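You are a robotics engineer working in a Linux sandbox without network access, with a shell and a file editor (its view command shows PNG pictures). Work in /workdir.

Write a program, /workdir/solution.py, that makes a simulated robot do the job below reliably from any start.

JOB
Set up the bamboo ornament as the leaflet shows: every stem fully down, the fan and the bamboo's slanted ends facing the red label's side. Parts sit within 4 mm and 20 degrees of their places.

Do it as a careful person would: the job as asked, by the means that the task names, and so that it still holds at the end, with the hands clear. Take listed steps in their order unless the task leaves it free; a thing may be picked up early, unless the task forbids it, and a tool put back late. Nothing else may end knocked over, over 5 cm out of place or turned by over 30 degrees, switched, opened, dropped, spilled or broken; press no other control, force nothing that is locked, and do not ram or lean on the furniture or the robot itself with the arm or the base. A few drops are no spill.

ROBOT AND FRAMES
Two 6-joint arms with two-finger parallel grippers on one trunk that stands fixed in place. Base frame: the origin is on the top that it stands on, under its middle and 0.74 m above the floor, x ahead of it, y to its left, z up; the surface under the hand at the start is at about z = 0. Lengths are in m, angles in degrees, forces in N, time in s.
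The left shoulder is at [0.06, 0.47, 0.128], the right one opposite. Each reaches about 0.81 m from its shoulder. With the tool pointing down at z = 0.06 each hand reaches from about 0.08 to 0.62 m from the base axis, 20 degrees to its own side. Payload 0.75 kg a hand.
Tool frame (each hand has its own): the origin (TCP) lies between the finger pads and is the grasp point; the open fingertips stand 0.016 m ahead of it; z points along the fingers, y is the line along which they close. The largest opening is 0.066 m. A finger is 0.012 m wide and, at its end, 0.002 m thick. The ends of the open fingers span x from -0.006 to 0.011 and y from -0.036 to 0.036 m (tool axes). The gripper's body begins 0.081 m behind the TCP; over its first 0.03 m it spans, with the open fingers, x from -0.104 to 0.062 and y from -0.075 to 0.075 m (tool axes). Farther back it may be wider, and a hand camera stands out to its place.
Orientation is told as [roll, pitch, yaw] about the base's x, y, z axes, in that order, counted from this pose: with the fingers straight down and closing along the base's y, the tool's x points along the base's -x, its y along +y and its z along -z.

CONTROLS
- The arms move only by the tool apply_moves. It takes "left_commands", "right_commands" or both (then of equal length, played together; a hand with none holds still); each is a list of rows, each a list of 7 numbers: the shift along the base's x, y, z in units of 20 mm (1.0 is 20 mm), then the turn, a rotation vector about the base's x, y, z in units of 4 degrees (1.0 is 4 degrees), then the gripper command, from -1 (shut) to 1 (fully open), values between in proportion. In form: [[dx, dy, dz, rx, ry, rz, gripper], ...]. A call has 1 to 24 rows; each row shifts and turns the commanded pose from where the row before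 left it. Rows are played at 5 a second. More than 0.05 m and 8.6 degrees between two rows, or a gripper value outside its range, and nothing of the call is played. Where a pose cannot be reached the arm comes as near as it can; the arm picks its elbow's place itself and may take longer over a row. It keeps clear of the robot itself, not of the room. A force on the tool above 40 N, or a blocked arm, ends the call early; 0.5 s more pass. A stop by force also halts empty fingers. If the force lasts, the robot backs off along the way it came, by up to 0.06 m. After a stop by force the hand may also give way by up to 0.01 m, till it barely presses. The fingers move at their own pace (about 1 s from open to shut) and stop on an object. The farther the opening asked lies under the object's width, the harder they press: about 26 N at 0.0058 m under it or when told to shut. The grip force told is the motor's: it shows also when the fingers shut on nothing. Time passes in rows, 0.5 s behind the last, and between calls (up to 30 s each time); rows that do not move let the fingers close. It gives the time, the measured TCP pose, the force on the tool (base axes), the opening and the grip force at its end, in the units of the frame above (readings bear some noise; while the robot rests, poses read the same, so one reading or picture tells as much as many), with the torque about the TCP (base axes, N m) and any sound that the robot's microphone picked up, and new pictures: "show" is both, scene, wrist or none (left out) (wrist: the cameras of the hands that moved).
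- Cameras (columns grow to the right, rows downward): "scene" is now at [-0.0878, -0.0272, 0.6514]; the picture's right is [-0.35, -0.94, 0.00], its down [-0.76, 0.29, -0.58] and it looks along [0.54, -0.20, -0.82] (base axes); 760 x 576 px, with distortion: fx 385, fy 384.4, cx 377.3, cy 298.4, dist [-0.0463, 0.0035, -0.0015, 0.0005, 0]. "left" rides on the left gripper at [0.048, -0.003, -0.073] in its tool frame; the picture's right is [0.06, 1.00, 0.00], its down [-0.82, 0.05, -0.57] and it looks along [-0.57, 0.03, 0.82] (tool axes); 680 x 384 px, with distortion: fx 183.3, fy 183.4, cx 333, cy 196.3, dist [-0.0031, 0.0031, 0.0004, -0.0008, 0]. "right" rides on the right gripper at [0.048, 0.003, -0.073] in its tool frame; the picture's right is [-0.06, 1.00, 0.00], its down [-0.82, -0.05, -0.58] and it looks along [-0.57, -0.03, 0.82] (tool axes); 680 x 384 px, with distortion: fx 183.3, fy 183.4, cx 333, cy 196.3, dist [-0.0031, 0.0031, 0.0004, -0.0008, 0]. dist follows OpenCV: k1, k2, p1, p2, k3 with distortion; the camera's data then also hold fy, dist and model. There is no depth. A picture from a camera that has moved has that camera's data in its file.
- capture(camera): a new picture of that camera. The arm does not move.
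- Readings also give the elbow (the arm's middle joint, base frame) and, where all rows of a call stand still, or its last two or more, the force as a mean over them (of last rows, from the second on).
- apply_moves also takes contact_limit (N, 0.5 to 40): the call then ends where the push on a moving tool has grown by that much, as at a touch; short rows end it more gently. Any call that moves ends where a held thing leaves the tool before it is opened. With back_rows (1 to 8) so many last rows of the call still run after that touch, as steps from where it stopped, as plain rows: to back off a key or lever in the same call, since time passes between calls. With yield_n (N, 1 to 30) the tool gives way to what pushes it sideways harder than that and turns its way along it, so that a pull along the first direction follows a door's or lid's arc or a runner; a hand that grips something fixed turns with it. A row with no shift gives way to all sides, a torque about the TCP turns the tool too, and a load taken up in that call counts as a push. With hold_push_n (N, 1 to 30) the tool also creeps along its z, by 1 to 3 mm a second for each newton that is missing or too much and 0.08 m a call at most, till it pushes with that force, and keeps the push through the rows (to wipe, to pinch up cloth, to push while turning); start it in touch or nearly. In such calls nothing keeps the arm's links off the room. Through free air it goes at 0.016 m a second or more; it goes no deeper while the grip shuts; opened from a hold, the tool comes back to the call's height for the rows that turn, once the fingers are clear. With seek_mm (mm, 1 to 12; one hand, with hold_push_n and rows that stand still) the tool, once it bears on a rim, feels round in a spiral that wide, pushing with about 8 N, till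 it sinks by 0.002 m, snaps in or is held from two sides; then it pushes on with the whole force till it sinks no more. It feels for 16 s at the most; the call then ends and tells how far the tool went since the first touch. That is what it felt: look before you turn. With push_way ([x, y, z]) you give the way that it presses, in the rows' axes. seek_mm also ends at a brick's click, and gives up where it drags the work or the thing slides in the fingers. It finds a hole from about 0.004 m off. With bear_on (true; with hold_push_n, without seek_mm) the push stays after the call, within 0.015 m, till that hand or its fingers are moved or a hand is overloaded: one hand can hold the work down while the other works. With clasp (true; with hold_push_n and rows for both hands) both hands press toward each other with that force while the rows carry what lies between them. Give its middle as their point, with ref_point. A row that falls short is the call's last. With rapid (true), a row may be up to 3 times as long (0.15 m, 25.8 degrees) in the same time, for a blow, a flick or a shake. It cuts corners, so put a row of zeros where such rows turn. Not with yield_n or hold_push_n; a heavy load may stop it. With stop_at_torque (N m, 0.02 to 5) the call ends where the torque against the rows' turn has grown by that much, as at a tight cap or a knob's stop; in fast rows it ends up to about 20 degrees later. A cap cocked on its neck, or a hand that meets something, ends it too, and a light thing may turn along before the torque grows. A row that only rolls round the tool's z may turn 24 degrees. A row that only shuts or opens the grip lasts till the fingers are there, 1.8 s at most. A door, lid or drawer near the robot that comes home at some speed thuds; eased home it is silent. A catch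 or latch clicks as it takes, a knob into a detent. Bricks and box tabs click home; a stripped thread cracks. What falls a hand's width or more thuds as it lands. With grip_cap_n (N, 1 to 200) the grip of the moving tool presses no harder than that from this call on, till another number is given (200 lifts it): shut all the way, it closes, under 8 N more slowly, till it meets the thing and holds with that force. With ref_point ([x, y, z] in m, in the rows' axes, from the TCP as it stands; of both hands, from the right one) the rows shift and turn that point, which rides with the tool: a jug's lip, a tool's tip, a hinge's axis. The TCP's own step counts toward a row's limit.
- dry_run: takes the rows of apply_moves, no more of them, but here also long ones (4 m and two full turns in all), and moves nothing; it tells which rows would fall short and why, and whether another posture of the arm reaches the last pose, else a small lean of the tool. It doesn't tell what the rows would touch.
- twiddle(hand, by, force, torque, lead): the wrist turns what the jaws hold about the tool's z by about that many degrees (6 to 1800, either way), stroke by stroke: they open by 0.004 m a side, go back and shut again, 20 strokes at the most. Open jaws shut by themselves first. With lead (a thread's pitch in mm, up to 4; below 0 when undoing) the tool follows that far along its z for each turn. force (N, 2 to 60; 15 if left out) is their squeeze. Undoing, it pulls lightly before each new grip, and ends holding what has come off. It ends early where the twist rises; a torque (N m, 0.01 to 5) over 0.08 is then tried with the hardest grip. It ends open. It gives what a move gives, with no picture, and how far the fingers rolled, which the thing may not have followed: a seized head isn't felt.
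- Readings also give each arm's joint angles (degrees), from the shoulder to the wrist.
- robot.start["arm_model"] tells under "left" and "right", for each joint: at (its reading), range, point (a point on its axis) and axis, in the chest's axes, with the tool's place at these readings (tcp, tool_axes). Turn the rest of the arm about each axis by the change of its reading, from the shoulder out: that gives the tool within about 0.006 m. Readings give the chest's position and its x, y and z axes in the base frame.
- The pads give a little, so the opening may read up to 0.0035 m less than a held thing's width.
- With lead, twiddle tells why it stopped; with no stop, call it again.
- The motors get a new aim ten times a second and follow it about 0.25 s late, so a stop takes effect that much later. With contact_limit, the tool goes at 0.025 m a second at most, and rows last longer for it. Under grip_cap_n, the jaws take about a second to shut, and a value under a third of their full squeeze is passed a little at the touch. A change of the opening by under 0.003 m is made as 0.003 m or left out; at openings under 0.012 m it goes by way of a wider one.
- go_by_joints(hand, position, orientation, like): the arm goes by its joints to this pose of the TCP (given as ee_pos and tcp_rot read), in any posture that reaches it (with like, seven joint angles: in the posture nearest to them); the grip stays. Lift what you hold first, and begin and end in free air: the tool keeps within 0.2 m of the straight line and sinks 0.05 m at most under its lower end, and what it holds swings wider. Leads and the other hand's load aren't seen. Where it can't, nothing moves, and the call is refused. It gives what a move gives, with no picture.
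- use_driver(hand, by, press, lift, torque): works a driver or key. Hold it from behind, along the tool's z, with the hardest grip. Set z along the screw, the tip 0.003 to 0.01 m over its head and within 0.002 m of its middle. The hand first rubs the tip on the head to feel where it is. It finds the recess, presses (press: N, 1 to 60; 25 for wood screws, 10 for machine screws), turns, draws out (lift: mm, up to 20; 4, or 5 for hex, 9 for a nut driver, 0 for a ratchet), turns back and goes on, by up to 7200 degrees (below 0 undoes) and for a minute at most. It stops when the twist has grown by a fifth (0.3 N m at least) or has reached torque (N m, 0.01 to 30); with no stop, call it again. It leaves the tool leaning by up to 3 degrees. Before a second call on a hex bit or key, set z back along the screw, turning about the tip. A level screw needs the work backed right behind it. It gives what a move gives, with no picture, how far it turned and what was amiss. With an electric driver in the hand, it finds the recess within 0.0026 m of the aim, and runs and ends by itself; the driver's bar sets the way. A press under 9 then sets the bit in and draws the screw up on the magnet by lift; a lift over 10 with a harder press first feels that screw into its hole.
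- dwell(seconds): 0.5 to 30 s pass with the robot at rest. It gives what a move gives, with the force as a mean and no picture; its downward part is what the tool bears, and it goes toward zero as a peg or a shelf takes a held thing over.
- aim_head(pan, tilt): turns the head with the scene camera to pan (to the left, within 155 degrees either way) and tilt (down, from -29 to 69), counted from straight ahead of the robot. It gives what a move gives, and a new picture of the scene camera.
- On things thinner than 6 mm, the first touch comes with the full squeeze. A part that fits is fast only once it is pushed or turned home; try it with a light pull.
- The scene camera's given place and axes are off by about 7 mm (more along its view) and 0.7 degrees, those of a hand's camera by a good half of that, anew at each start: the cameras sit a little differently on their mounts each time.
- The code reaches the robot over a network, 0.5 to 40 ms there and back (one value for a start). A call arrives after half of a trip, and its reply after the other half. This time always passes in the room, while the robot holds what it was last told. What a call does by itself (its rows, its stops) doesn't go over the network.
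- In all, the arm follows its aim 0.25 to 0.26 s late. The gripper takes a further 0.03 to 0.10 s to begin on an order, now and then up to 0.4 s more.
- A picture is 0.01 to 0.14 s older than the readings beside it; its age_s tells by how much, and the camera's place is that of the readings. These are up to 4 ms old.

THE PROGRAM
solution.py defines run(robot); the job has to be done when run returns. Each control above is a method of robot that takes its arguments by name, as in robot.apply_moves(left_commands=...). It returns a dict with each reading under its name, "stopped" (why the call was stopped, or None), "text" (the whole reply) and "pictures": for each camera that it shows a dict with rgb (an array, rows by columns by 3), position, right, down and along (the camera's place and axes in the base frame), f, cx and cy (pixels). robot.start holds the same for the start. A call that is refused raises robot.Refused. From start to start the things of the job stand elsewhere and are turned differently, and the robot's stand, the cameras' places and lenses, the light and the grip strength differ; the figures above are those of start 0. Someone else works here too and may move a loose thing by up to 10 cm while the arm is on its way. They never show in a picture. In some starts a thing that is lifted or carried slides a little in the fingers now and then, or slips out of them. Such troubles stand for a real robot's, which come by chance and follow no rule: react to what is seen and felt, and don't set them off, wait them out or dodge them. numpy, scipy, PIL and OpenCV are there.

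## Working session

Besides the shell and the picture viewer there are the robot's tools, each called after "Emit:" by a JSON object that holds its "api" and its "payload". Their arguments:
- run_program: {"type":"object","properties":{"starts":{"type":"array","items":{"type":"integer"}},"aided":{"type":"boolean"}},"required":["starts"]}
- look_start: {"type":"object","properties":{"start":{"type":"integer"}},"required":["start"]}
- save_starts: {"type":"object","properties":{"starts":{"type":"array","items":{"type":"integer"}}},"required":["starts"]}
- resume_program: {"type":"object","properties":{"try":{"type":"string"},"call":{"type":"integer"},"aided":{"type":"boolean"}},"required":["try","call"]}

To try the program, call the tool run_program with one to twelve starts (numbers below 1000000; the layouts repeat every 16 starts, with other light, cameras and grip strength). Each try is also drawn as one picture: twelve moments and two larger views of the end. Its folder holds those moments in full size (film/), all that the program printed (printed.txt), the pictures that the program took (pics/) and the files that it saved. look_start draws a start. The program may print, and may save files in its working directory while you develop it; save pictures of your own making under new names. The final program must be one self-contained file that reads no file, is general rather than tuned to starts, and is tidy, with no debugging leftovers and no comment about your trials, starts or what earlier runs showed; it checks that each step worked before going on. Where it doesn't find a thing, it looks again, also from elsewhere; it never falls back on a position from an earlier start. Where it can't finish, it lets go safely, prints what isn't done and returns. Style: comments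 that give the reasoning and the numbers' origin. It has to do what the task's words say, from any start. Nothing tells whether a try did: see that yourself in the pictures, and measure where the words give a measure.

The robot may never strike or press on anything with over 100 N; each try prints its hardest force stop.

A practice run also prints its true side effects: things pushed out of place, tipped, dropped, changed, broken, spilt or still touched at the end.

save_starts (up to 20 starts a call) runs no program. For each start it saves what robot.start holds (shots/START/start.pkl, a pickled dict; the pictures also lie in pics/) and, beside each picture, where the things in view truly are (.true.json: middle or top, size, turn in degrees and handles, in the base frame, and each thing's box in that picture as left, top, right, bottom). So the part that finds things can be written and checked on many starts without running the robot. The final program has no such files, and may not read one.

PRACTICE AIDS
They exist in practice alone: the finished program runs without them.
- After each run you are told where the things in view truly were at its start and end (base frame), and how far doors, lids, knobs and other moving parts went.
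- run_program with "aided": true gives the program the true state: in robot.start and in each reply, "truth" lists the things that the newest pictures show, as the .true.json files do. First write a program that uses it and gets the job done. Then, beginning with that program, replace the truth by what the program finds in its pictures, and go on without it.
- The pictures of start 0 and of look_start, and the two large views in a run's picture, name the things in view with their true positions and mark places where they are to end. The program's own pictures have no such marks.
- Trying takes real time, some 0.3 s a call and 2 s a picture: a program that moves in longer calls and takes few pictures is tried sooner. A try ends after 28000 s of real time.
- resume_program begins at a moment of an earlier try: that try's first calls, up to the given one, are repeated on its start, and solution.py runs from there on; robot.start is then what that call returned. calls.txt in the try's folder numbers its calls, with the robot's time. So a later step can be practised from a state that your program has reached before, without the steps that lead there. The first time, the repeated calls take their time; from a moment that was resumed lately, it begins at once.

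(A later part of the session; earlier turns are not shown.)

```bash
cd /workdir; cat src/d_arm.py src/e_view.py src/f_scene.py
```

```text
# ---------------------------------------------------------------- moving an arm

class Arm:
    """One arm. Its readings are off by some mm and degrees; `errors` holds what explains that:
    six joint offsets, a shift of the shoulder, and a shift and a turn of the camera on its mount.
    Everything outside this class is in true poses and true joint angles."""

    ERROR_SIZES = np.r_[np.array([1, 0.5, 0.5, 2.5, 1.5, 2.5]) * DEG, [2.5 * MM] * 3,
                        [3 * MM] * 3, [0.4 * DEG] * 3]
    LEVERS = np.array([0.6, 0.6, 0.5, 0.25, 0.3, 0.13])  # how far each joint moves the hand, m/rad

    def __init__(self, robot, side, scene):
        self.robot, self.side, self.scene = robot, side, scene
        self.other, self.errors = None, np.zeros(len(self.ERROR_SIZES))
        self.opening = WIDEST  # as told to the fingers
        self.load = None       # the Part in the fingers
        self.take_reading(robot.start)
        picture = robot.start["pictures"][side]
        axes = np.array([picture["right"], picture["down"], picture["along"]]).T
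        camera = pose(Rotation.from_matrix(axes).as_matrix(), picture["position"])
        self.mount = inverse(self.reading[1]) @ camera
        self.lens = Lens(picture)

    def take_reading(self, reply):
        joints = np.delete(reply[self.side + "_joint angles"], 2) * DEG
        if self.side == "left":
            joints *= [-1, 1, 1, -1, 1, -1]  # its rolling joints count the other way
        rotation = Rotation.from_euler("xyz", reply[self.side + "_tcp_rot"], degrees=True)
        self.reading = joints, pose(rotation.as_matrix() @ np.diag([-1, 1, -1]),
                                    reply[self.side + "_ee_pos"])
        self.width = reply[self.side + "_gripper_width"]
        self.force = np.array(reply[self.side + "_wrist_force"])

    def true_tool(self, joints, read_tool, errors):
        shoulder = SHOULDERS[self.side]
        return (links(joints + errors[:6], shoulder + errors[6:9])[0]
                @ inverse(links(joints, shoulder)[0]) @ read_tool)

    @property
    def shoulder(self):
        return SHOULDERS[self.side] + self.errors[6:9]

    @property
    def camera(self):
        """The camera's pose on the tool."""
        return self.mount @ twist(self.errors[9:])

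    @property
    def tool(self):
        return self.true_tool(*self.reading, self.errors)

    @property
    def q(self):
        return posture(self.tool, self.shoulder)[0]

    def on_tool(self):
        """The balls that ride on the tool as it is now, its load among them."""
        balls = gripper_balls(self.width)
        return np.vstack([balls, self.load.balls_in(self.load.grip)]) if self.load else balls

    def balls(self):
        return arm_balls(self.q, self.shoulder, self.on_tool())

    def clearance(self, q, on_tool=None, solids=None, shun_other=True):
        """The least gap to anything in postures q. Parts far from the TCP count as a little
        bigger, since a degree or two of sag moves them more."""
        on_tool = self.on_tool() if on_tool is None else on_tool
        centres, radii = arm_balls(q, self.shoulder, on_tool)
        count = len(on_tool)
        radii[:count] += 0.03 * norm(on_tool[:, :3])
        gap = gaps(centres, radii, self.scene.solids() if solids is None else solids,
                   self.other.balls() if shun_other else None).min(-1)
        own = norm(centres[..., :count:3, None, :] - centres[..., None, -4:, :])
        return np.minimum(gap, (own - radii[:count:3, None] - radii[-4:]).min((-1, -2)))

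    def call(self, control, **arguments):
        reply = getattr(self.robot, control)(**arguments)
        self.take_reading(reply)
        self.other.take_reading(reply)
        return reply

    def rows(self, postures):
        """Rows through these postures. They count from where the arm is read to be: whatever
        the command now lies ahead of it (sag, friction) is carried along, and mostly fits."""
        read = links(np.vstack([self.q, postures]) - self.errors[:6], SHOULDERS[self.side])[0]
        steps = difference(read[:-1], read[1:]) / ([20 * MM] * 3 + [4 * DEG] * 3)
        return [[*map(float, step), self.grip_command] for step in steps]

    @property
    def grip_command(self):
        return float(np.clip(2 * self.opening / WIDEST - 1, -1, 1))

    def still(self, count):
        return [[0.0] * 6 + [self.grip_command]] * count

    def play(self, rows, picture=False, **options):
        for first in range(0, len(rows), 24):
            last = first + 24 >= len(rows)
            reply = self.call("apply_moves", show="wrist" if picture and last else "none",
                              **{self.side + "_commands": rows[first:first + 24]}, **options)
            if reply["stopped"]:
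                break
        return reply

    def line(self, goal, step=10 * MM):
        """Postures that take the tool straight to a pose."""
        start = self.tool
        way = difference(start, goal)
        count = int(np.ceil(max(norm(way[:3]) / step, norm(way[3:]) / (5 * DEG), 1)))
        steps = twist(np.linspace(0, 1, count + 1)[1:, None] * way)
        poses = pose(steps[:, :3, :3] @ start[:3, :3], steps[:, :3, 3] + start[:3, 3])
        return posture(poses, self.shoulder)[0]

    def glide(self, goal, step=10 * MM, **options):
        return self.play(self.rows(self.line(goal, step)), **options)

    def settle(self, goal, within, point=(0, 0, 0), tries=5):
        """Works a point of the tool in on its place in a pose: friction leaves it short."""
        for _ in range(tries):
            miss = carry(goal, np.array([point])) - carry(self.tool, np.array([point]))
            if norm(miss)[0] < within and norm(difference(self.tool, goal)[3:]) < 1.5 * DEG:
                return
            self.glide(goal)

    def set_opening(self, opening):
        self.opening = opening
        return self.play(self.still(1))

    def route(self, goal, rng):
        """Postures from here to a goal, joined by straight runs in the joints that keep clear of
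        everything: the shortest way through random stops, its legs checked only as needed."""
        ends = np.array([self.q, goal])
        on_tool, solids = self.on_tool(), self.scene.solids()
        at_ends = self.clearance(ends, on_tool, solids)

        def free(q):
            # Near its ends a way may be as tight as they are; it has to open up from there.
            away = norm((q[:, None] - ends) * self.LEVERS)
            needed = np.minimum((at_ends - 3 * MM + 0.06 * away).min(1), 18 * MM)
            return self.clearance(q, on_tool, solids) >= needed

        def leg_free(a, b):
            count = int(np.abs(b - a) @ self.LEVERS / (15 * MM)) + 3
            return free(np.linspace(a, b, count)).all()

        if leg_free(*ends):
            return ends
        for spread in (1, 2):
            share = np.clip(rng.uniform(-0.4, 1.4, (400, 1)), 0, 1)
            tools = links(ends[0] * (1 - share) + ends[1] * share, self.shoulder)[0]
            size = rng.uniform(0.1, 1, (400, 1))
            tools[:, :3, 3] += size * (rng.normal(0, 0.05 * spread, (400, 3)) + 0.17 * Z)
            tools = tools @ twist(size * rng.normal(0, 1, (400, 6))
                                              * ([0] * 3 + [0.25 * spread] * 3))
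            stops, room = posture(tools, self.shoulder)
            stops = stops[room > 0]
            stops = np.vstack([ends, stops[free(stops)][:120]])
            length = cdist(stops * self.LEVERS, stops * self.LEVERS) ** 1.1 + 0.03
            checked = np.zeros(length.shape, bool)
            length[0, 1] = length[1, 0] = np.inf
            for _ in range(250):
                total, before = dijkstra(length, indices=0, return_predecessors=True)
                if not np.isfinite(total[1]):
                    break
                way = [1]
                while way[-1]:
                    way.append(before[way[-1]])
                for a, b in zip(way, way[1:]):
                    if not checked[a, b] and not leg_free(stops[a], stops[b]):
                        length[a, b] = length[b, a] = np.inf
                        break
                    checked[a, b] = checked[b, a] = True
                else:
                    return stops[way[::-1]]
        raise Trouble(f"no free way for the {self.side} arm")

    def travel(self, goal, picture=False):
        """Goes to a posture around the obstacles, slowly at both ends."""
        way = self.route(goal, self.scene.rng)
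        fine = np.vstack([np.linspace(a, b, 40)[1:] for a, b in zip(way, way[1:])])
        fine = np.vstack([way[:1], fine])
        tools = links(fine, self.shoulder)[0]
        steps = difference(tools[:-1], tools[1:])
        # A row is at most 32 mm, 7.5 degrees of the tool and 10 degrees of any joint.
        time = np.r_[0, np.cumsum(np.max([norm(steps[:, :3]) / (32 * MM),
                                          norm(steps[:, 3:]) / (7.5 * DEG),
                                          np.abs(np.diff(fine, axis=0)).max(1) / (10 * DEG)], 0))]
        pace = np.minimum(1, 0.4 * (1 + np.arange(int(time[-1]) + 3)))
        pace = np.minimum(pace, pace[::-1])
        ticks = np.cumsum(pace) / pace.sum() * time[-1]
        postures = np.stack([np.interp(ticks, time, joint) for joint in fine.T], 1)
        reply = self.play(self.rows(postures) + self.still(2 if picture else 0), picture)
        if reply["stopped"]:
            raise Trouble(f"the {self.side} arm was stopped: {reply['stopped']}")
        return reply


# ---------------------------------------------------------------- pictures

class Lens:
    """A hand camera, with its pictures' distortion taken out."""

    def __init__(self, picture):
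        self.focal = np.array([picture["f"], picture.get("fy", picture["f"])])
        self.centre = np.array([picture["cx"], picture["cy"]])
        self.size = np.array(picture["rgb"].shape[1::-1])
        matrix = np.diag([*self.focal, 1.0])
        matrix[:2, 2] = self.centre
        self.maps = cv2.initUndistortRectifyMap(matrix, np.array(picture.get("dist", [0.0] * 5)),
                                                None, matrix, tuple(self.size), cv2.CV_32FC1)

    def straightened(self, rgb):
        return cv2.remap(np.ascontiguousarray(rgb), *self.maps, cv2.INTER_CUBIC)

    def pixels(self, points):
        """Of points in camera axes; those behind the camera land far outside the picture."""
        return points[..., :2] / np.maximum(points[..., 2:], 1e-4) * self.focal + self.centre

    def rays(self, pixels):
        return np.concatenate([(pixels - self.centre) / self.focal, np.ones_like(pixels[..., :1])], -1)

    def open_area(self, camera, opening):
        """The pixels that the hand's own fingers do not cover, with 2 mm to spare."""
        area = np.ones(self.size[::-1], np.uint8)
        area[(self.maps[0] < 2) | (self.maps[0] > self.size[0] - 3)
             | (self.maps[1] < 2) | (self.maps[1] > self.size[1] - 3)] = 0
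        for side in (-1, 1):
            corners = np.array([(x * MM, side * (opening / 2 + y * MM), (z + 2.5) * MM)
                                for z, x0, x1, thick in FINGER[:-1] for x in (x0 - 1, x1 + 1)
                                for y in (-1.5, thick + 1.5)])
            finger = self.pixels(carry(inverse(camera), corners))
            # Its carriage, too near the lens to project, fills the picture's lower corner.
            border, root = (side > 0) * self.size[0], finger[finger[:, 1].argmax(), 0]
            carriage = [(border, 0.44 * self.size[1]), (border, self.size[1]), (root, self.size[1])]
            cv2.fillConvexPoly(area, cv2.convexHull(np.vstack([finger, carriage]).astype(np.int32)), 0)
        return area


def lookup(image, pixels):
    """The image's values at the nearest pixels; what lies outside gets those of its border."""
    columns = np.clip(pixels[..., 0] + 0.5, 0, image.shape[1] - 1).astype(np.intp)
    return image[np.clip(pixels[..., 1] + 0.5, 0, image.shape[0] - 1).astype(np.intp), columns]


class View:
    """A picture of a hand camera, with the arm's reading at that time."""

    def __init__(self, arm, reply):
        self.arm, self.lens, self.reading = arm, arm.lens, arm.reading
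        self.rgb = self.lens.straightened(reply["pictures"][arm.side]["rgb"])
        self.opening = arm.width
        self.bits = colour_bits(self.rgb) | OPEN
        self.bits *= self.lens.open_area(arm.camera, self.opening)
        self.place()

    def place(self):
        """Works out the camera's pose with the arm's errors as they are known by now."""
        self.tool = self.arm.true_tool(*self.reading, self.arm.errors)
        self.camera = self.tool @ self.arm.camera
        self.eye = self.camera[:3, 3]

    def pixels(self, points):
        return self.lens.pixels((points - self.eye) @ self.camera[:3, :3])

    def on_level(self, pixels, z):
        """Where the rays through these pixels meet a level plane."""
        rays = self.lens.rays(pixels) @ self.camera[:3, :3].T
        return self.eye + rays * (z - self.eye[2]) / np.minimum(rays[..., 2:], -1e-3)


# ---------------------------------------------------------------- the base's holes

def dark_spots(rgb):
    """The outlines (32 pixels each, to a fraction) of dark ellipses on a bright ground."""
    grey = rgb.astype(np.float32).mean(2)
    ground = cv2.morphologyEx(grey, cv2.MORPH_CLOSE, np.ones((51, 51), np.uint8))
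    dark = ((grey < 0.62 * ground) & (ground > 110)).astype(np.uint8)
    angle = np.linspace(0, 2 * np.pi, 32, endpoint=False)
    circle, across = np.c_[np.cos(angle), np.sin(angle)], np.arange(-2, 3.01, 0.25)
    spots = []
    for contour in cv2.findContours(dark, cv2.RETR_LIST, cv2.CHAIN_APPROX_NONE)[0]:
        if len(contour) < 7:
            continue
        middle, sizes, slant = cv2.fitEllipse(contour)
        half = np.array(sizes) / 2
        if not (0.6 < half[0] and half[1] < min(45, half[0] / 0.3)
                and 0.8 < cv2.contourArea(contour) / (np.pi * half.prod()) < 1.15
                and lookup(dark, np.array(middle))):
            continue
        axes = turn(Z, slant * DEG)[:2, :2]
        rim, outward = circle * half @ axes.T + middle, unit(circle / half @ axes.T)
        line = rim[:, None] + outward[:, None] * across[:, None]
        rise = np.diff(map_coordinates(grey, line[..., ::-1].transpose(2, 0, 1), order=1), axis=1)
        weight = np.maximum(rise, 0) ** 2 + 1e-9
        spots.append(rim + outward * (weight @ (across[1:] - 0.125) / weight.sum(1))[:, None])
    return spots


def find_holes(view):
    """Looks for the base's pattern of holes in one view. Gives the numbers of the holes found
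    and the pixels of their middles, or None. The camera's pose may be some degrees off."""
    spots = []
    for outline in dark_spots(view.rgb):
        rim = view.on_level(outline, BASE_TOP * MM)[:, :2]
        if norm(rim - view.eye[:2]).max() < 0.7:
            fit = np.linalg.lstsq(np.c_[2 * rim, np.ones(len(rim))], (rim ** 2).sum(1), rcond=None)[0]
            radii = norm(rim - fit[:2])
            if 4 * MM < radii.mean() < 19 * MM and radii.std() < 0.17 * radii.mean():
                spots.append((*fit[:2], radii.mean()))
    if len(spots) < 5:
        return None
    spots = np.array(spots)
    seen, model = spots[:, :2] @ [1, 1j], HOLES @ [1, 1j]
    alike = np.abs(np.log(spots[:, 2, None] / HOLE_RADII)) < 0.38
    # Any two spots taken for any two holes fix a turn, a scale and a shift; the best one wins.
    i, k = np.nonzero(alike)
    a, b = np.triu_indices(len(i), 1)
    usable = np.abs(model[k[a]] - model[k[b]]) > 50 * MM
    a, b = a[usable], b[usable]
    factor = (seen[i[a]] - seen[i[b]]) / (model[k[a]] - model[k[b]])
    usable = np.abs(np.abs(factor) - 1) < 0.25
    if not usable.any():
        return None
    a, factor = a[usable], factor[usable]
    guess = seen[i[a], None] + factor[:, None] * (model - model[k[a], None])
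    apart = np.where(alike, np.abs(guess[:, None] - seen[:, None]), 1)
    best = apart[np.minimum(apart.min(1), 9 * MM).sum(1).argmin()]
    holes = np.flatnonzero(best.min(0) < 7 * MM)
    if len(holes) < 6:
        return None
    middles = spots[best.argmin(0)[holes], :2]
    return holes, view.pixels(np.c_[middles, np.full(len(holes), BASE_TOP * MM)])


def level_pose(x, y, yaw):
    return along(X, x) @ along(Y, y) @ turn(Z, yaw)


def base_from_holes(view, holes, pixels):
    """(x, y, yaw) of the base as one view has it."""
    seen, model = view.on_level(pixels, BASE_TOP * MM)[:, :2] @ [1, 1j], HOLES[holes] @ [1, 1j]
    yaw = np.angle(np.vdot(model - model.mean(), seen - seen.mean()))
    middle = seen.mean() - np.exp(1j * yaw) * model.mean()
    return np.array([middle.real, middle.imag, yaw])


def calibrate(arms, sightings):
    """Fits both arms' errors and the base's place to views of its holes: [(view, holes, pixels)].
    Gives the base's pose and how badly each view fits (about 1 is usual)."""
    count = len(Arm.ERROR_SIZES)
    sizes = np.r_[Arm.ERROR_SIZES, Arm.ERROR_SIZES, 0.05, 0.05, 0.5]
    start = np.r_[arms[0].errors, arms[1].errors, base_from_holes(*sightings[-1])]
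    # Besides the pixels' own noise, each view may be off as a whole by what the model leaves out.
    whiteners = []
    for view, _, pixels in sightings:
        points = carry(inverse(view.camera), view.on_level(pixels, BASE_TOP * MM))
        nudges = twist(np.diag([0.4 * MM] * 3 + [0.12 * DEG] * 3))
        effects = (view.lens.pixels(carry(nudges, points)) - pixels).reshape(6, -1)
        spread = effects.T @ effects + 0.15 ** 2 * np.eye(pixels.size)
        whiteners.append(np.linalg.inv(np.linalg.cholesky(spread)))

    def misfits(x):
        mouths = carry(level_pose(*x[-3:]), HOLE_MOUTHS)
        result = [None] * len(sightings)
        for arm, errors in zip(arms, (x[:count], x[count:-3])):
            own = [n for n, sighting in enumerate(sightings) if sighting[0].arm is arm]
            if own:
                joints, tools = map(np.array, zip(*(sightings[n][0].reading for n in own)))
                cameras = arm.true_tool(joints, tools, errors) @ arm.mount @ twist(errors[9:])
                for n, seen in zip(own, arm.lens.pixels(carry(inverse(cameras), mouths))):
                    _, holes, pixels = sightings[n]
                    result[n] = whiteners[n] @ (seen[holes] - pixels).ravel()
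        return result

    def residuals(x):
        return np.concatenate(misfits(x) + [x[:-3] / sizes[:-3]])

    x = least_squares(residuals, start, x_scale=sizes, loss="soft_l1", f_scale=2, max_nfev=40).x
    arms[0].errors, arms[1].errors = x[:count], x[count:-3]
    return level_pose(*x[-3:]), np.array([np.sqrt(np.mean(m ** 2)) for m in misfits(x)])


# ---------------------------------------------------------------- what stands on the table

class Part:
    def __init__(self, kind, frame):
        self.kind, self.frame = kind, frame
        self.holder = None  # the Arm that has it; then `grip` is its frame in the tool's
        self.grip = None
        self.hole = None    # the number of the base's hole that it stands in

    def balls_in(self, frame):
        balls = self.kind.balls()
        return np.c_[carry(frame, balls[:, :3]), balls[:, 3]]

    def point(self, height):
        """A point of its axis, so many mm over its foot."""
        return self.frame[:3, 3] + np.multiply.outer(np.multiply(height, MM), self.frame[:3, 2])


ORIGIN = np.eye(4)
TABLE = Solid(ORIGIN, (-1000, 1500), (-1500, 1500), (-200, 0))
# The robot's own mast and arm bases, and the neighbouring work place with its leads, boxes and
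# chart, which is simply kept out of. It starts 0.15 m to the robot's left at the nearest.
FIXED = [cylinder(ORIGIN, 58, (0, 60)), cylinder(shift([-0.01, 0, 0]), 45, (0, 300)),
         Solid(ORIGIN, (-160, 20), (-70, 70), (300, 750))]
for _shoulder in SHOULDERS.values():
    FIXED += [cylinder(shift(_shoulder * [1, 1, 0]), 112, (0, 22)),
              cylinder(shift(_shoulder * [1, 1, 0]), 72, (0, 160))]
NEIGHBOUR = [Solid(ORIGIN, (150, 410), (185, 900), (0, 16)),
             Solid(ORIGIN, (390, 800), (150, 900), (0, 105)),
             Solid(ORIGIN, (500, 800), (270, 900), (0, 330))]
# Till the table has been looked over, all of it counts as covered with things as high as the
# tall bamboo, and its far side as high as the leaflet.
UNSEEN = [Solid(ORIGIN, (-50, 800), (-750, 200), (0, 135)),
          Solid(ORIGIN, (120, 800), (-300, 200), (0, 195)),
          Solid(ORIGIN, (470, 800), (-550, 150), (0, 270))]


class Scene:
    def __init__(self):
        self.rng = np.random.default_rng(0)
        self.base = None     # its pose
        self.parts = []
        self.stands = []     # solids
        self.leaflet = None  # its pose
        self.unseen = True

    def base_solid(self):
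        return Solid(self.base, (-BASE_HALF, BASE_HALF), (-BASE_HALF, BASE_HALF), (0, RIM_TOP))

    def solids(self, without=None, table=True):
        found = FIXED + NEIGHBOUR + self.stands + [TABLE] * table + UNSEEN * self.unseen
        if self.base is not None:
            found.append(self.base_solid())
        if self.leaflet is not None:
            found += leaflet_solids(self.leaflet)
        for part in self.parts:
            if part is not without and not part.holder:
                found += part.kind.solids(part.frame)
        return found

    def seat(self, hole):
        """The frame of a part that stands fully down in a hole."""
        return self.base @ shift([*HOLES[hole], HOLE_FLOOR * MM])


def leaflet_solids(frame):
    return [Solid(frame @ turn(X, -LEAFLET_LEAN), (-LEAFLET_HALF, LEAFLET_HALF), (0, 40),
                  (0, LEAFLET_SLOPE)),
            Solid(frame, (-LEAFLET_HALF, LEAFLET_HALF), (60, 195), (0, 110))]
```

```bash
cd /workdir; cat src/g_find.py src/h_plan.py
```

```text
# ---------------------------------------------------------------- finding things by their colours

def bits_at(view, frames, points):
    """The view's colour bits (poses, points) where it shows these points of a thing."""
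    seen_from = (inverse(view.camera) @ frames).astype(np.float32)
    x, y, z = (seen_from[:, i, :3] @ points.T + seen_from[:, i, 3:] for i in range(3))
    z = np.maximum(z, np.float32(1e-3))
    (fx, fy), (cx, cy), (width, height) = (
        v.tolist() for v in (view.lens.focal, view.lens.centre + 0.5, view.lens.size))
    return view.bits.ravel()[np.clip(y / z * fy + cy, 0, height - 1).astype(np.int32) * width
                             + np.clip(x / z * fx + cx, 0, width - 1).astype(np.int32)]


def agreement(look, frames, views, shown=None):
    """How well the views' colours bear out a thing at each of these poses: near 1 if each of its
    sections is seen in its colours, 0 if nothing is known, below 0 if they speak against it.
    Near views count most. `shown` may tell for each view which patches nothing else hides."""
    count, points = len(look.points), np.vstack([look.points, look.around])
    right, wrong = np.zeros((2, len(frames), count), np.float32)
    filled, empty = np.zeros((2, len(frames), len(look.around)), np.float32)
    for n, view in enumerate(views):
        bits = bits_at(view, frames, points)
        bits, around = bits[:, :count], bits[:, count:]
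        eyes = carry(inverse(frames), view.eye[None])[:, 0].astype(np.float32)
        distance = norm(eyes - look.points.mean(0))[:, None]
        trust = np.minimum(1, 0.22 / distance) ** 2
        facing = np.maximum(eyes @ look.areas.T - (look.points * look.areas).sum(1), 0) * (trust / distance)
        if shown is not None:
            facing *= shown[n]
        hit = bits & look.good > 0
        right += facing * hit
        wrong += facing * ((bits > 0) & ~hit & (bits & look.idle == 0))
        filled += trust * (around & look.colour > 0)
        empty += trust * ((around > 0) & (around & look.colour == 0))
    shares = (look.sections[:, None] == np.unique(look.sections)).astype(np.float32)
    shares /= norm(look.areas) @ shares
    right, wrong = right @ shares, wrong @ shares
    score = ((right - wrong) / (right + wrong + 0.04)).mean(1)
    if len(look.around):
        # A point beside the thing may lie before or behind it in most views, but not in all.
        score -= 0.7 * np.clip((filled - 2 * empty) / (filled + empty + 0.1), 0, 1).mean(1)
    return score


class Guess:
    """What is expected of a pose before looking: a frame, and by how much (one sigma) it may be
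    shifted along and turned about the axes of a pivot."""

    def __init__(self, frame, pivot, millimetres, degrees):
        self.frame, self.pivot = frame, pivot
        self.spread = np.r_[np.broadcast_to(millimetres, 3) * MM, np.broadcast_to(degrees, 3) * DEG]

    def frames(self, steps):
        """The poses that lie so many sigmas off."""
        return self.pivot @ twist(steps * self.spread) @ inverse(self.pivot) @ self.frame


def level_guess(frame, millimetres, degrees):
    return Guess(frame, frame, (millimetres, millimetres, 0), (0, 0, degrees))


def evolve(score, crowd, vary, rounds=12, size=150):
    """The best of a crowd that is thinned out and varied again and again, ever less."""
    scores = score(crowd)
    for scale, kept in zip(np.geomspace(1, 0.06, rounds), np.geomspace(size / 5, 4, rounds)):
        best = np.argsort(-scores)[:int(kept)]
        young = vary(crowd[np.resize(best, size)], scale)
        crowd, scores = np.concatenate([crowd[best], young]), np.r_[scores[best], score(young)]
    return crowd[scores.argmax()]


def search_near(look, guess, views, rng, solids=None, balls=None):
    """The pose near a guess that the colours bear out best, as steps of that guess."""
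    shown = None if solids is None else [
        unhidden(view.eye, carry(guess.frame, look.points), solids, balls) for view in views]

    def score(steps):
        return agreement(look, guess.frames(steps), views, shown) - 0.004 * (steps ** 2).sum(1)

    def vary(steps, scale):
        return steps + scale * rng.normal(0, 0.8, steps.shape) * (rng.random(steps.shape) < 0.6)

    return evolve(score, rng.normal(0, 1, (400, 6)) * np.linspace(0, 1.3, 400)[:, None], vary)


def search_level(look, views, places, yaws, rng):
    """The best pose on the table for a thing at or near one of the places (x, y), and its score."""
    def score(poses):
        return agreement(look, level_pose(*poses.T), views)

    def vary(poses, scale):
        return poses + scale * rng.normal(0, [10 * MM, 10 * MM, 8 * DEG], poses.shape)

    best = evolve(score, np.c_[places, yaws], vary)
    return level_pose(*best), score(best[None])[0]


# The space over the table in which parts are looked for, a point every centimetre.
SPACE = (grid(np.arange(-40, 680, 10), np.arange(-660, 260, 10), np.r_[8:130:12]) * MM).astype(np.float32)


def colour_votes(views):
    """The views' colour bits at all points of SPACE, and how much each counts."""
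    return (np.array([bits_at(view, ORIGIN[None], SPACE)[0] for view in views]),
            np.array([np.minimum(1, 0.22 / norm(SPACE - view.eye)) ** 2 for view in views], np.float32))


def likely_places(colour, votes, others):
    """Points of SPACE, 2 cm apart, that most views show in this colour, the likeliest first."""
    bits, trust = votes
    hit = bits & colour > 0
    right, wrong = (trust * hit).sum(0), (trust * ((bits > 0) & ~hit)).sum(0)
    support = (right - 0.6 * wrong) / (right + wrong + 0.6) * (hit.sum(0) > 1)
    best = np.argsort(-support)[:4000]
    points = SPACE[best[support[best] > 0.1]]
    points, places = points[gaps(points, 0.0, others) > 5 * MM], []
    while len(points) and len(places) < 40:
        places.append(points[0])
        points = points[norm(points - points[0]) > 18 * MM]
    return np.array(places)


def search_part(kind, views, votes, others, rng):
    """Looks for a part anywhere but in the other solids. Gives its likeliest pose and its score."""
    places = likely_places(kind.colour, votes, others)
    if not len(places):
        return None, 0
    hull = np.vstack([piece.points[::3] for piece in kind.look.pieces])
    core = along(Z, np.linspace(36, kind.length - 10, 6) * MM)[:, :3, 3]

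    def score(frames):
        # It has to rest on something: the table, a hole's floor or, less likely, some other thing.
        lowest = carry(frames, hull)[..., 2].min(1) / MM
        floors = np.abs(lowest[:, None] - [STAND_FLOOR, HOLE_FLOOR]).min(1) + 99 * (frames[:, 2, 2] < 0.95)
        adrift = np.minimum(np.minimum(np.abs(lowest), floors), 20 + np.maximum(-lowest, 0))
        overlap = np.maximum(4 * MM - gaps(carry(frames, core), 0.0, others).min(1), 0) / MM
        return agreement(kind.look, frames, views) - 0.015 * adrift - 0.05 * overlap

    def vary(frames, scale):
        # About the heart or about the foot, as either may be known better than the other.
        pivots = along(Z, rng.choice([0, kind.heart], len(frames)) * MM)
        steps = rng.normal(0, [5 * MM] * 2 + [8 * MM] + [10 * DEG] * 2 + [50 * DEG], (len(frames), 6))
        return frames @ pivots @ twist(scale * steps * (rng.random(steps.shape) < 0.5)) @ inverse(pivots)

    # It stands, or else it lies on its side, stands on its head, or leans on something.
    found = []
    for tilts, count in ((0,), 500), ((45, 80, 85, 90, 180), 1200):
        hearts = places[(rng.random(count) ** 2 * len(places)).astype(int)] + rng.normal(0, 3 * MM, (count, 3))
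        frames = (shift(hearts) @ turn(Z, rng.uniform(0, 2 * np.pi, count))
                  @ turn(X, rng.choice(tilts, count) * DEG)
                  @ turn(Z, rng.uniform(0, 2 * np.pi, count)) @ along(Z, -kind.heart * MM))
        frames[::2, 2, 3] -= carry(frames[::2], hull)[..., 2].min(1) - (tilts == (0,)) * 3 * MM
        found.append(evolve(score, frames, vary, rounds=13))
    scores = score(np.array(found))
    return found[scores.argmax()], scores.max()


# ---------------------------------------------------------------- measuring things by their outlines

def outline(look, frame, view):
    """Points on a thing's outline in a view: their places in its frame, their outward directions
    in the picture, the colours to expect inside, and the outline's roughness."""
    seen_from = inverse(view.camera) @ frame
    eye, rows, polygons = inverse(seen_from)[:3, 3], [], []
    for piece in look.pieces:
        points = carry(seen_from, piece.points)
        ahead = np.flatnonzero(points[:, 2] > 8 * MM)
        if len(ahead) < 3 or (piece.normal is not None
                              and unit(eye - piece.points.mean(0)) @ piece.normal < 0.2):
            continue
        pixels = view.lens.pixels(points)
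        first = ahead[cv2.convexHull(pixels[ahead].astype(np.float32), returnPoints=False)[:, 0]]
        second = np.roll(first, -1)
        sides = pixels[second] - pixels[first]
        outward = unit(sides)[:, ::-1] * [1, -1]
        # A point every 2.5 pixels, as the middle of the piece is seen; 90 points at the most.
        pixel = norm(points.mean(0)) / view.lens.focal[0]
        ends = np.r_[0, np.cumsum(np.minimum(
            norm(sides), norm(piece.points[second] - piece.points[first]) / pixel))]
        count = int(np.clip(ends[-1] / 2.5, 8, 90))
        at = np.interp((np.arange(count) + 0.5) * ends[-1] / count, ends, np.arange(len(ends)))
        side, share = at.astype(int), at[:, None] % 1
        places = piece.points[first[side]] * (1 - share) + piece.points[second[side]] * share
        rows.append(np.c_[places, outward[side], piece.colours[first[side]] & piece.colours[second[side]],
                          np.full(count, piece.rough), np.full(count, len(polygons) if piece.normal is None else -1)])
        if piece.normal is None:
            polygons.append((pixels[first], outward, piece.rough / pixel))
    rows = np.vstack(rows + [np.zeros((0, 8))])
    pixels = view.lens.pixels(carry(seen_from, rows[:, :3]))
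    keep = lookup(view.bits, pixels) > 0
    for n, (corners, outward, rough) in enumerate(polygons):
        inside = (pixels @ outward.T - (corners * outward).sum(1)).max(1) < 0.5 + rough
        keep &= ~inside | (rows[:, 7] == n) | (rows[:, 7] < 0)
    rows = rows[keep]
    return rows[:, :3], rows[:, 3:5], rows[:, 5].astype(np.uint16), rows[:, 6]


ACROSS = np.arange(-12, 12.1, 0.5)  # pixels across an outline at which its edge is looked for


def edge_profiles(view, pixels, outward, colours):
    """Along the line through each point of an outline: how sharply the picture changes, and how
    much that looks like the edge of this thing."""
    line = (pixels[:, None] + outward[:, None] * ACROSS[:, None]).astype(np.float32)
    sideways = (0.7 * outward[:, None, ::-1] * [1, -1]).astype(np.float32)
    rgb = sum(cv2.remap(view.rgb, line + n * sideways, None, cv2.INTER_LINEAR).astype(np.float32)
              for n in (-1, 0, 1)) / 3
    bits = lookup(view.bits, line)
    step = np.roll(rgb, -2, 1) - np.roll(rgb, 2, 1)
    change = np.where(colours[:, None], norm(step), np.maximum(step.sum(2), 0) / 3 ** 0.5)
    own = bits & colours[:, None] > 0
    inside = sum(np.roll(own, n, 1) * 1.0 for n in (2, 3, 5)) / 3
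    outside = sum(np.roll(own, -n, 1) * 1.0 for n in (3, 4, 6)) / 3
    contrast = change / (40 + np.minimum(np.roll(rgb, 3, 1), np.roll(rgb, -3, 1)).mean(2))
    likeness = np.tanh(1.5 * contrast) * np.where(colours[:, None], (0.15 + inside) * (1 - 0.75 * outside), 1)
    likeness *= ((change >= np.roll(change, 1, 1)) & (change > np.roll(change, -1, 1))
                 & (np.roll(bits, 2, 1) > 0) & (np.roll(bits, -2, 1) > 0) & (np.abs(ACROSS) < 9))
    return change, likeness


Fit = namedtuple("Fit", "frame steps doubt support count")


def refine(look, guess, views, steps=None, solids=(), balls=None, slack=2.0 * MM, wobble=0.5 * MM):
    """Fits a thing's outline to the edges in the views, from `steps` of the guess on, which may
    be off by `slack`. Each view as a whole may be off by `wobble`. Gives the pose, the covariance
    of its steps, the share of the outline that met an edge, and the number of outline points."""
    steps = np.zeros(6) if steps is None else steps
    count, shifts = len(views), np.zeros(2 * len(views))
    doubt, met = np.eye(6), np.zeros(0)
    for reach in np.geomspace(slack, 0.3 * MM, 4):
        frames = guess.frames(steps + np.vstack([np.zeros(6), 0.01 * np.eye(6)]))
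        blocks = []
        for n, view in enumerate(views):
            points, outward, colours, rough = outline(look, frames[0], view)
            free = unhidden(view.eye, carry(frames[0], points), solids, balls) if len(points) else []
            if not np.any(free):
                continue
            points, outward, colours, rough = points[free], outward[free], colours[free], rough[free]
            places = carry(frames, points)
            pixels = view.pixels(places)
            magnify = norm(view.pixels(places[0] + MM * unit(np.cross(
                places[0] - view.eye, outward[:, ::-1] * [1, -1] @ view.camera[:3, :2].T))) - pixels[0]) / MM
            slopes = np.zeros((len(points), 6 + 2 * count))
            slopes[:, :6] = ((pixels[1:] - pixels[0]) * outward).sum(2).T / 0.01
            slopes[:, 6 + 2 * n:8 + 2 * n] = outward * wobble * magnify[:, None]
            expected = slopes[:, 6:] @ shifts
            noise = np.hypot(0.35, rough * magnify)
            change, likeness = edge_profiles(view, pixels[0], outward, colours)
            width = np.hypot(noise + 0.4, reach * magnify)[:, None]
            peak = (likeness * np.exp(-0.5 * ((ACROSS - expected[:, None]) / width) ** 2)).argmax(1)
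            around = np.clip(peak[:, None] + [-1, 0, 1], 0, len(ACROSS) - 1)
            before, top, after = np.take_along_axis(change, around, 1).T
            found = ACROSS[peak] + 0.25 * np.clip((after - before) / (2 * top - before - after + 1e-6), -1, 1)
            blocks.append(np.c_[slopes / noise[:, None], (found - expected) / noise, width[:, 0] / noise,
                                likeness[np.arange(len(peak)), peak]])
        if not blocks:
            break
        block = np.vstack(blocks)
        slopes, (offsets, width, likeness) = block[:, :-3], block[:, -3:].T
        state, move = np.r_[steps, shifts], np.zeros(6 + 2 * count)
        for tolerance in (width, (width + 1.5) / 2, 1.5):
            left = offsets - slopes @ move
            # Neighbouring points err alike, so each counts for a third only.
            weight = np.minimum(1, 2 * likeness) / (1 + (left / tolerance) ** 2) ** 1.5 / 3
            normal = slopes.T * weight @ slopes + np.eye(len(state))
            move = np.linalg.solve(normal, slopes.T @ (weight * offsets) - state)
        steps, shifts = np.split(state + move, [6])
        doubt, met = np.linalg.inv(normal)[:6, :6], (np.abs(left) < 2.5) & (likeness > 0.12)
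    return Fit(guess.frames(steps), steps, doubt, met.sum() / max(len(met), 1), len(met))


# ---------------------------------------------------------------- where to look from

def outlooks(arm, targets, distances, rng):
    """Postures, clear of everything, from which the arm's camera has one of the targets in the
    open upper part of its picture. Gives them with the camera's poses."""
    count = len(targets)
    roll = rng.uniform(-np.pi, np.pi, count) * (rng.random(count) < 0.5)
    tools = (tool_facing(rng.uniform(-np.pi, np.pi, count), rng.uniform(0, 85 * DEG, count))
             @ turn(Z, roll))
    cameras = tools @ arm.camera
    pixels = rng.uniform([0.2, 0.16], [0.8, 0.33], (count, 2)) * arm.lens.size
    rays = unit((cameras[:, :3, :3] @ arm.lens.rays(pixels)[..., None])[..., 0])
    tools[:, :3, 3] = targets - rays * rng.uniform(*distances, (count, 1)) - cameras[:, :3, 3]
    q, room = posture(tools, arm.shoulder)
    good = np.flatnonzero(room > 2 * DEG)[:400]
    good = good[arm.clearance(q[good]) > 16 * MM]
    return q[good], tools[good] @ arm.camera


def in_picture(arm, cameras, points):
    area = arm.lens.open_area(arm.camera, arm.width)
    return lookup(area, arm.lens.pixels(carry(inverse(cameras), points))) > 0


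def unhidden(eyes, points, solids, balls=None):
    """Whether nothing lies between each eye (..., 3) and each point (n, 3)."""
    toward = eyes[..., None, :] - points
    length = norm(toward)[..., None]
    steps = np.minimum(np.r_[4, 8, 13:60:7, 62:250:12] * MM, length - 25 * MM)
    probes = points[:, None] + steps[..., None] * (toward / length)[..., None, :]
    return gaps(probes, 0.0, solids, balls).min(-1) > 0


# ---------------------------------------------------------------- how to hold a part

AZIMUTHS = np.arange(0, 360, 10) * DEG


class Grasps:
    """The ways to hold a kind of part. Each has a height on its axis, a tilt (0: from the top,
    180: from the foot) and a depth (how far the TCP goes past the axis), and comes in all
    AZIMUTHS round the axis. `tools` are the tool's poses in the part's frame."""

    def __init__(self, kind):
        if kind.stem == kind.head:
            heights = np.r_[kind.neck + 3:15:-14]
        else:
            heights = np.r_[np.linspace(kind.neck + 12, kind.length - 14,
                                        1 + (kind.length - kind.neck - 20) // 12), 12:kind.neck - 8:11]
        ways = grid(heights, np.r_[0:91:10, 110:181:35], [-8, 0])
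        self.height, self.tilt, self.depth = ways.T
        on_head = self.height > kind.neck
        self.width = 2 * MM * np.where(on_head, kind.depth or kind.head, kind.stem)
        self.tools = (along(Z, self.height[:, None] * MM)
                      @ tool_facing(AZIMUTHS, self.tilt[:, None] * DEG)
                      @ along(Z, self.depth[:, None] * MM))
        self.opening = min(WIDEST, 2 * (kind.depth or kind.head) * MM + 16 * MM)
        own = kind.solids(ORIGIN)
        self.usable = np.zeros(self.tools.shape[:2], bool)
        for n, tools in enumerate(self.tools):
            tools = tools if kind.depth else tools[:1]
            shut, apart = gripper_balls(self.width[n] + 3 * MM), gripper_balls(self.opening)
            coming = tools[:, None] @ along(Z, np.array([0, -15, -30, -45]) * MM)
            self.usable[n] = (
                (gaps(carry(tools, shut[:, :3]), shut[:, 3], own).min(-1) > 0)
                & (gaps(carry(coming, apart[:, :3]), apart[:, 3], own).min((1, 2)) > 4 * MM))


GRASPS = {}
BACK_OFF = 45 * MM   # the fingers come and go along their own axis from this far
HOVER = (BASE_TOP - HOLE_FLOOR + 12) * MM   # over its seat, a part waits 12 mm above the hole
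LET_GO = 10 * MM     # it may be let go this far above its seat: it slides down the rest


def grasps_of(kind):
    if kind not in GRASPS:
        GRASPS[kind] = Grasps(kind)
    return GRASPS[kind]


def ease(arm, stages, solids, shun_other=False):
    """Rates short straight moves that belong together. A stage is (tool poses, opening).
    Gives a cost for each move, infinite where it cannot be made."""
    q, room = posture(np.array([tools for tools, _ in stages]), arm.shoulder)
    swing = np.abs(q - q[0]).max((0, 2))
    room = room.min(0)
    gap = np.where((room > 0) & (swing < 55 * DEG), AMPLE, -1.0)
    for postures, (_, opening) in zip(q, stages):
        opening = np.broadcast_to(opening, gap.shape)
        for width in np.unique(opening):
            alive = np.flatnonzero((gap > 0) & (opening == width))
            for some in np.array_split(alive, len(alive) // 600 + 1):
                gap[some] = np.minimum(gap[some], arm.clearance(
                    postures[some], gripper_balls(width), solids, shun_other))
    cost = (6 * np.exp(-gap / (5 * MM)) + 1.5 * np.exp(-room.clip(0) / (7 * DEG))
            + (swing / (35 * DEG)) ** 2)
    return np.where(gap > 1 * MM, cost, np.inf)


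def backed_off(tools, share=1.0):
    return tools @ along(Z, -share * BACK_OFF)


def placing_ease(arm, hole, tools, width, opening, part):
    """For grasps (tool poses in the frame of the part in its seat)."""
    seat = arm.scene.seat(hole)
    deep = seat @ along(Z, LET_GO) @ tools
    return ease(arm, [(deep, opening), (seat @ along(Z, HOVER) @ tools, width),
                      (backed_off(deep, 0.5), opening), (backed_off(deep), opening)],
                arm.scene.solids(part))


def way_out(part):
    """The shift that frees a part: up its axis out of a hole, else straight up."""
    upright = part.frame[2, 2] > 0.9
    if part.hole is not None:
        return HOVER * Z
    return (part.frame[:3, 2] if upright and part.frame[2, 3] > 3 * MM else Z) * 42 * MM


def picking_ease(arm, part, tools, width, opening):
    tools = part.frame @ tools
    # The fingertips may come close to the table: it lies a little lower for this.
    solids = arm.scene.solids(part, table=False) + [Solid(ORIGIN, (-1000, 1500), (-1500, 1500), (-200, -4))]
    cost = ease(arm, [(tools, opening), (backed_off(tools, 0.5), opening), (backed_off(tools), opening),
                      (shift(way_out(part)) @ tools, width)], solids)
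    lowest = carry(tools, gripper_balls(WIDEST)[:4, :3])[..., 2].min(-1)
    return np.where(lowest > 2.5 * MM, cost, np.inf)


def rate(grasps, function, wanted=True):
    """Applies a rating to the usable grasps; gives a table (way, azimuth)."""
    costs = np.full(grasps.usable.shape, np.inf)
    chosen = np.nonzero(grasps.usable & wanted)
    if len(chosen[0]):
        costs[chosen] = function(grasps.tools[chosen], grasps.width[chosen[0]])
    return costs
```

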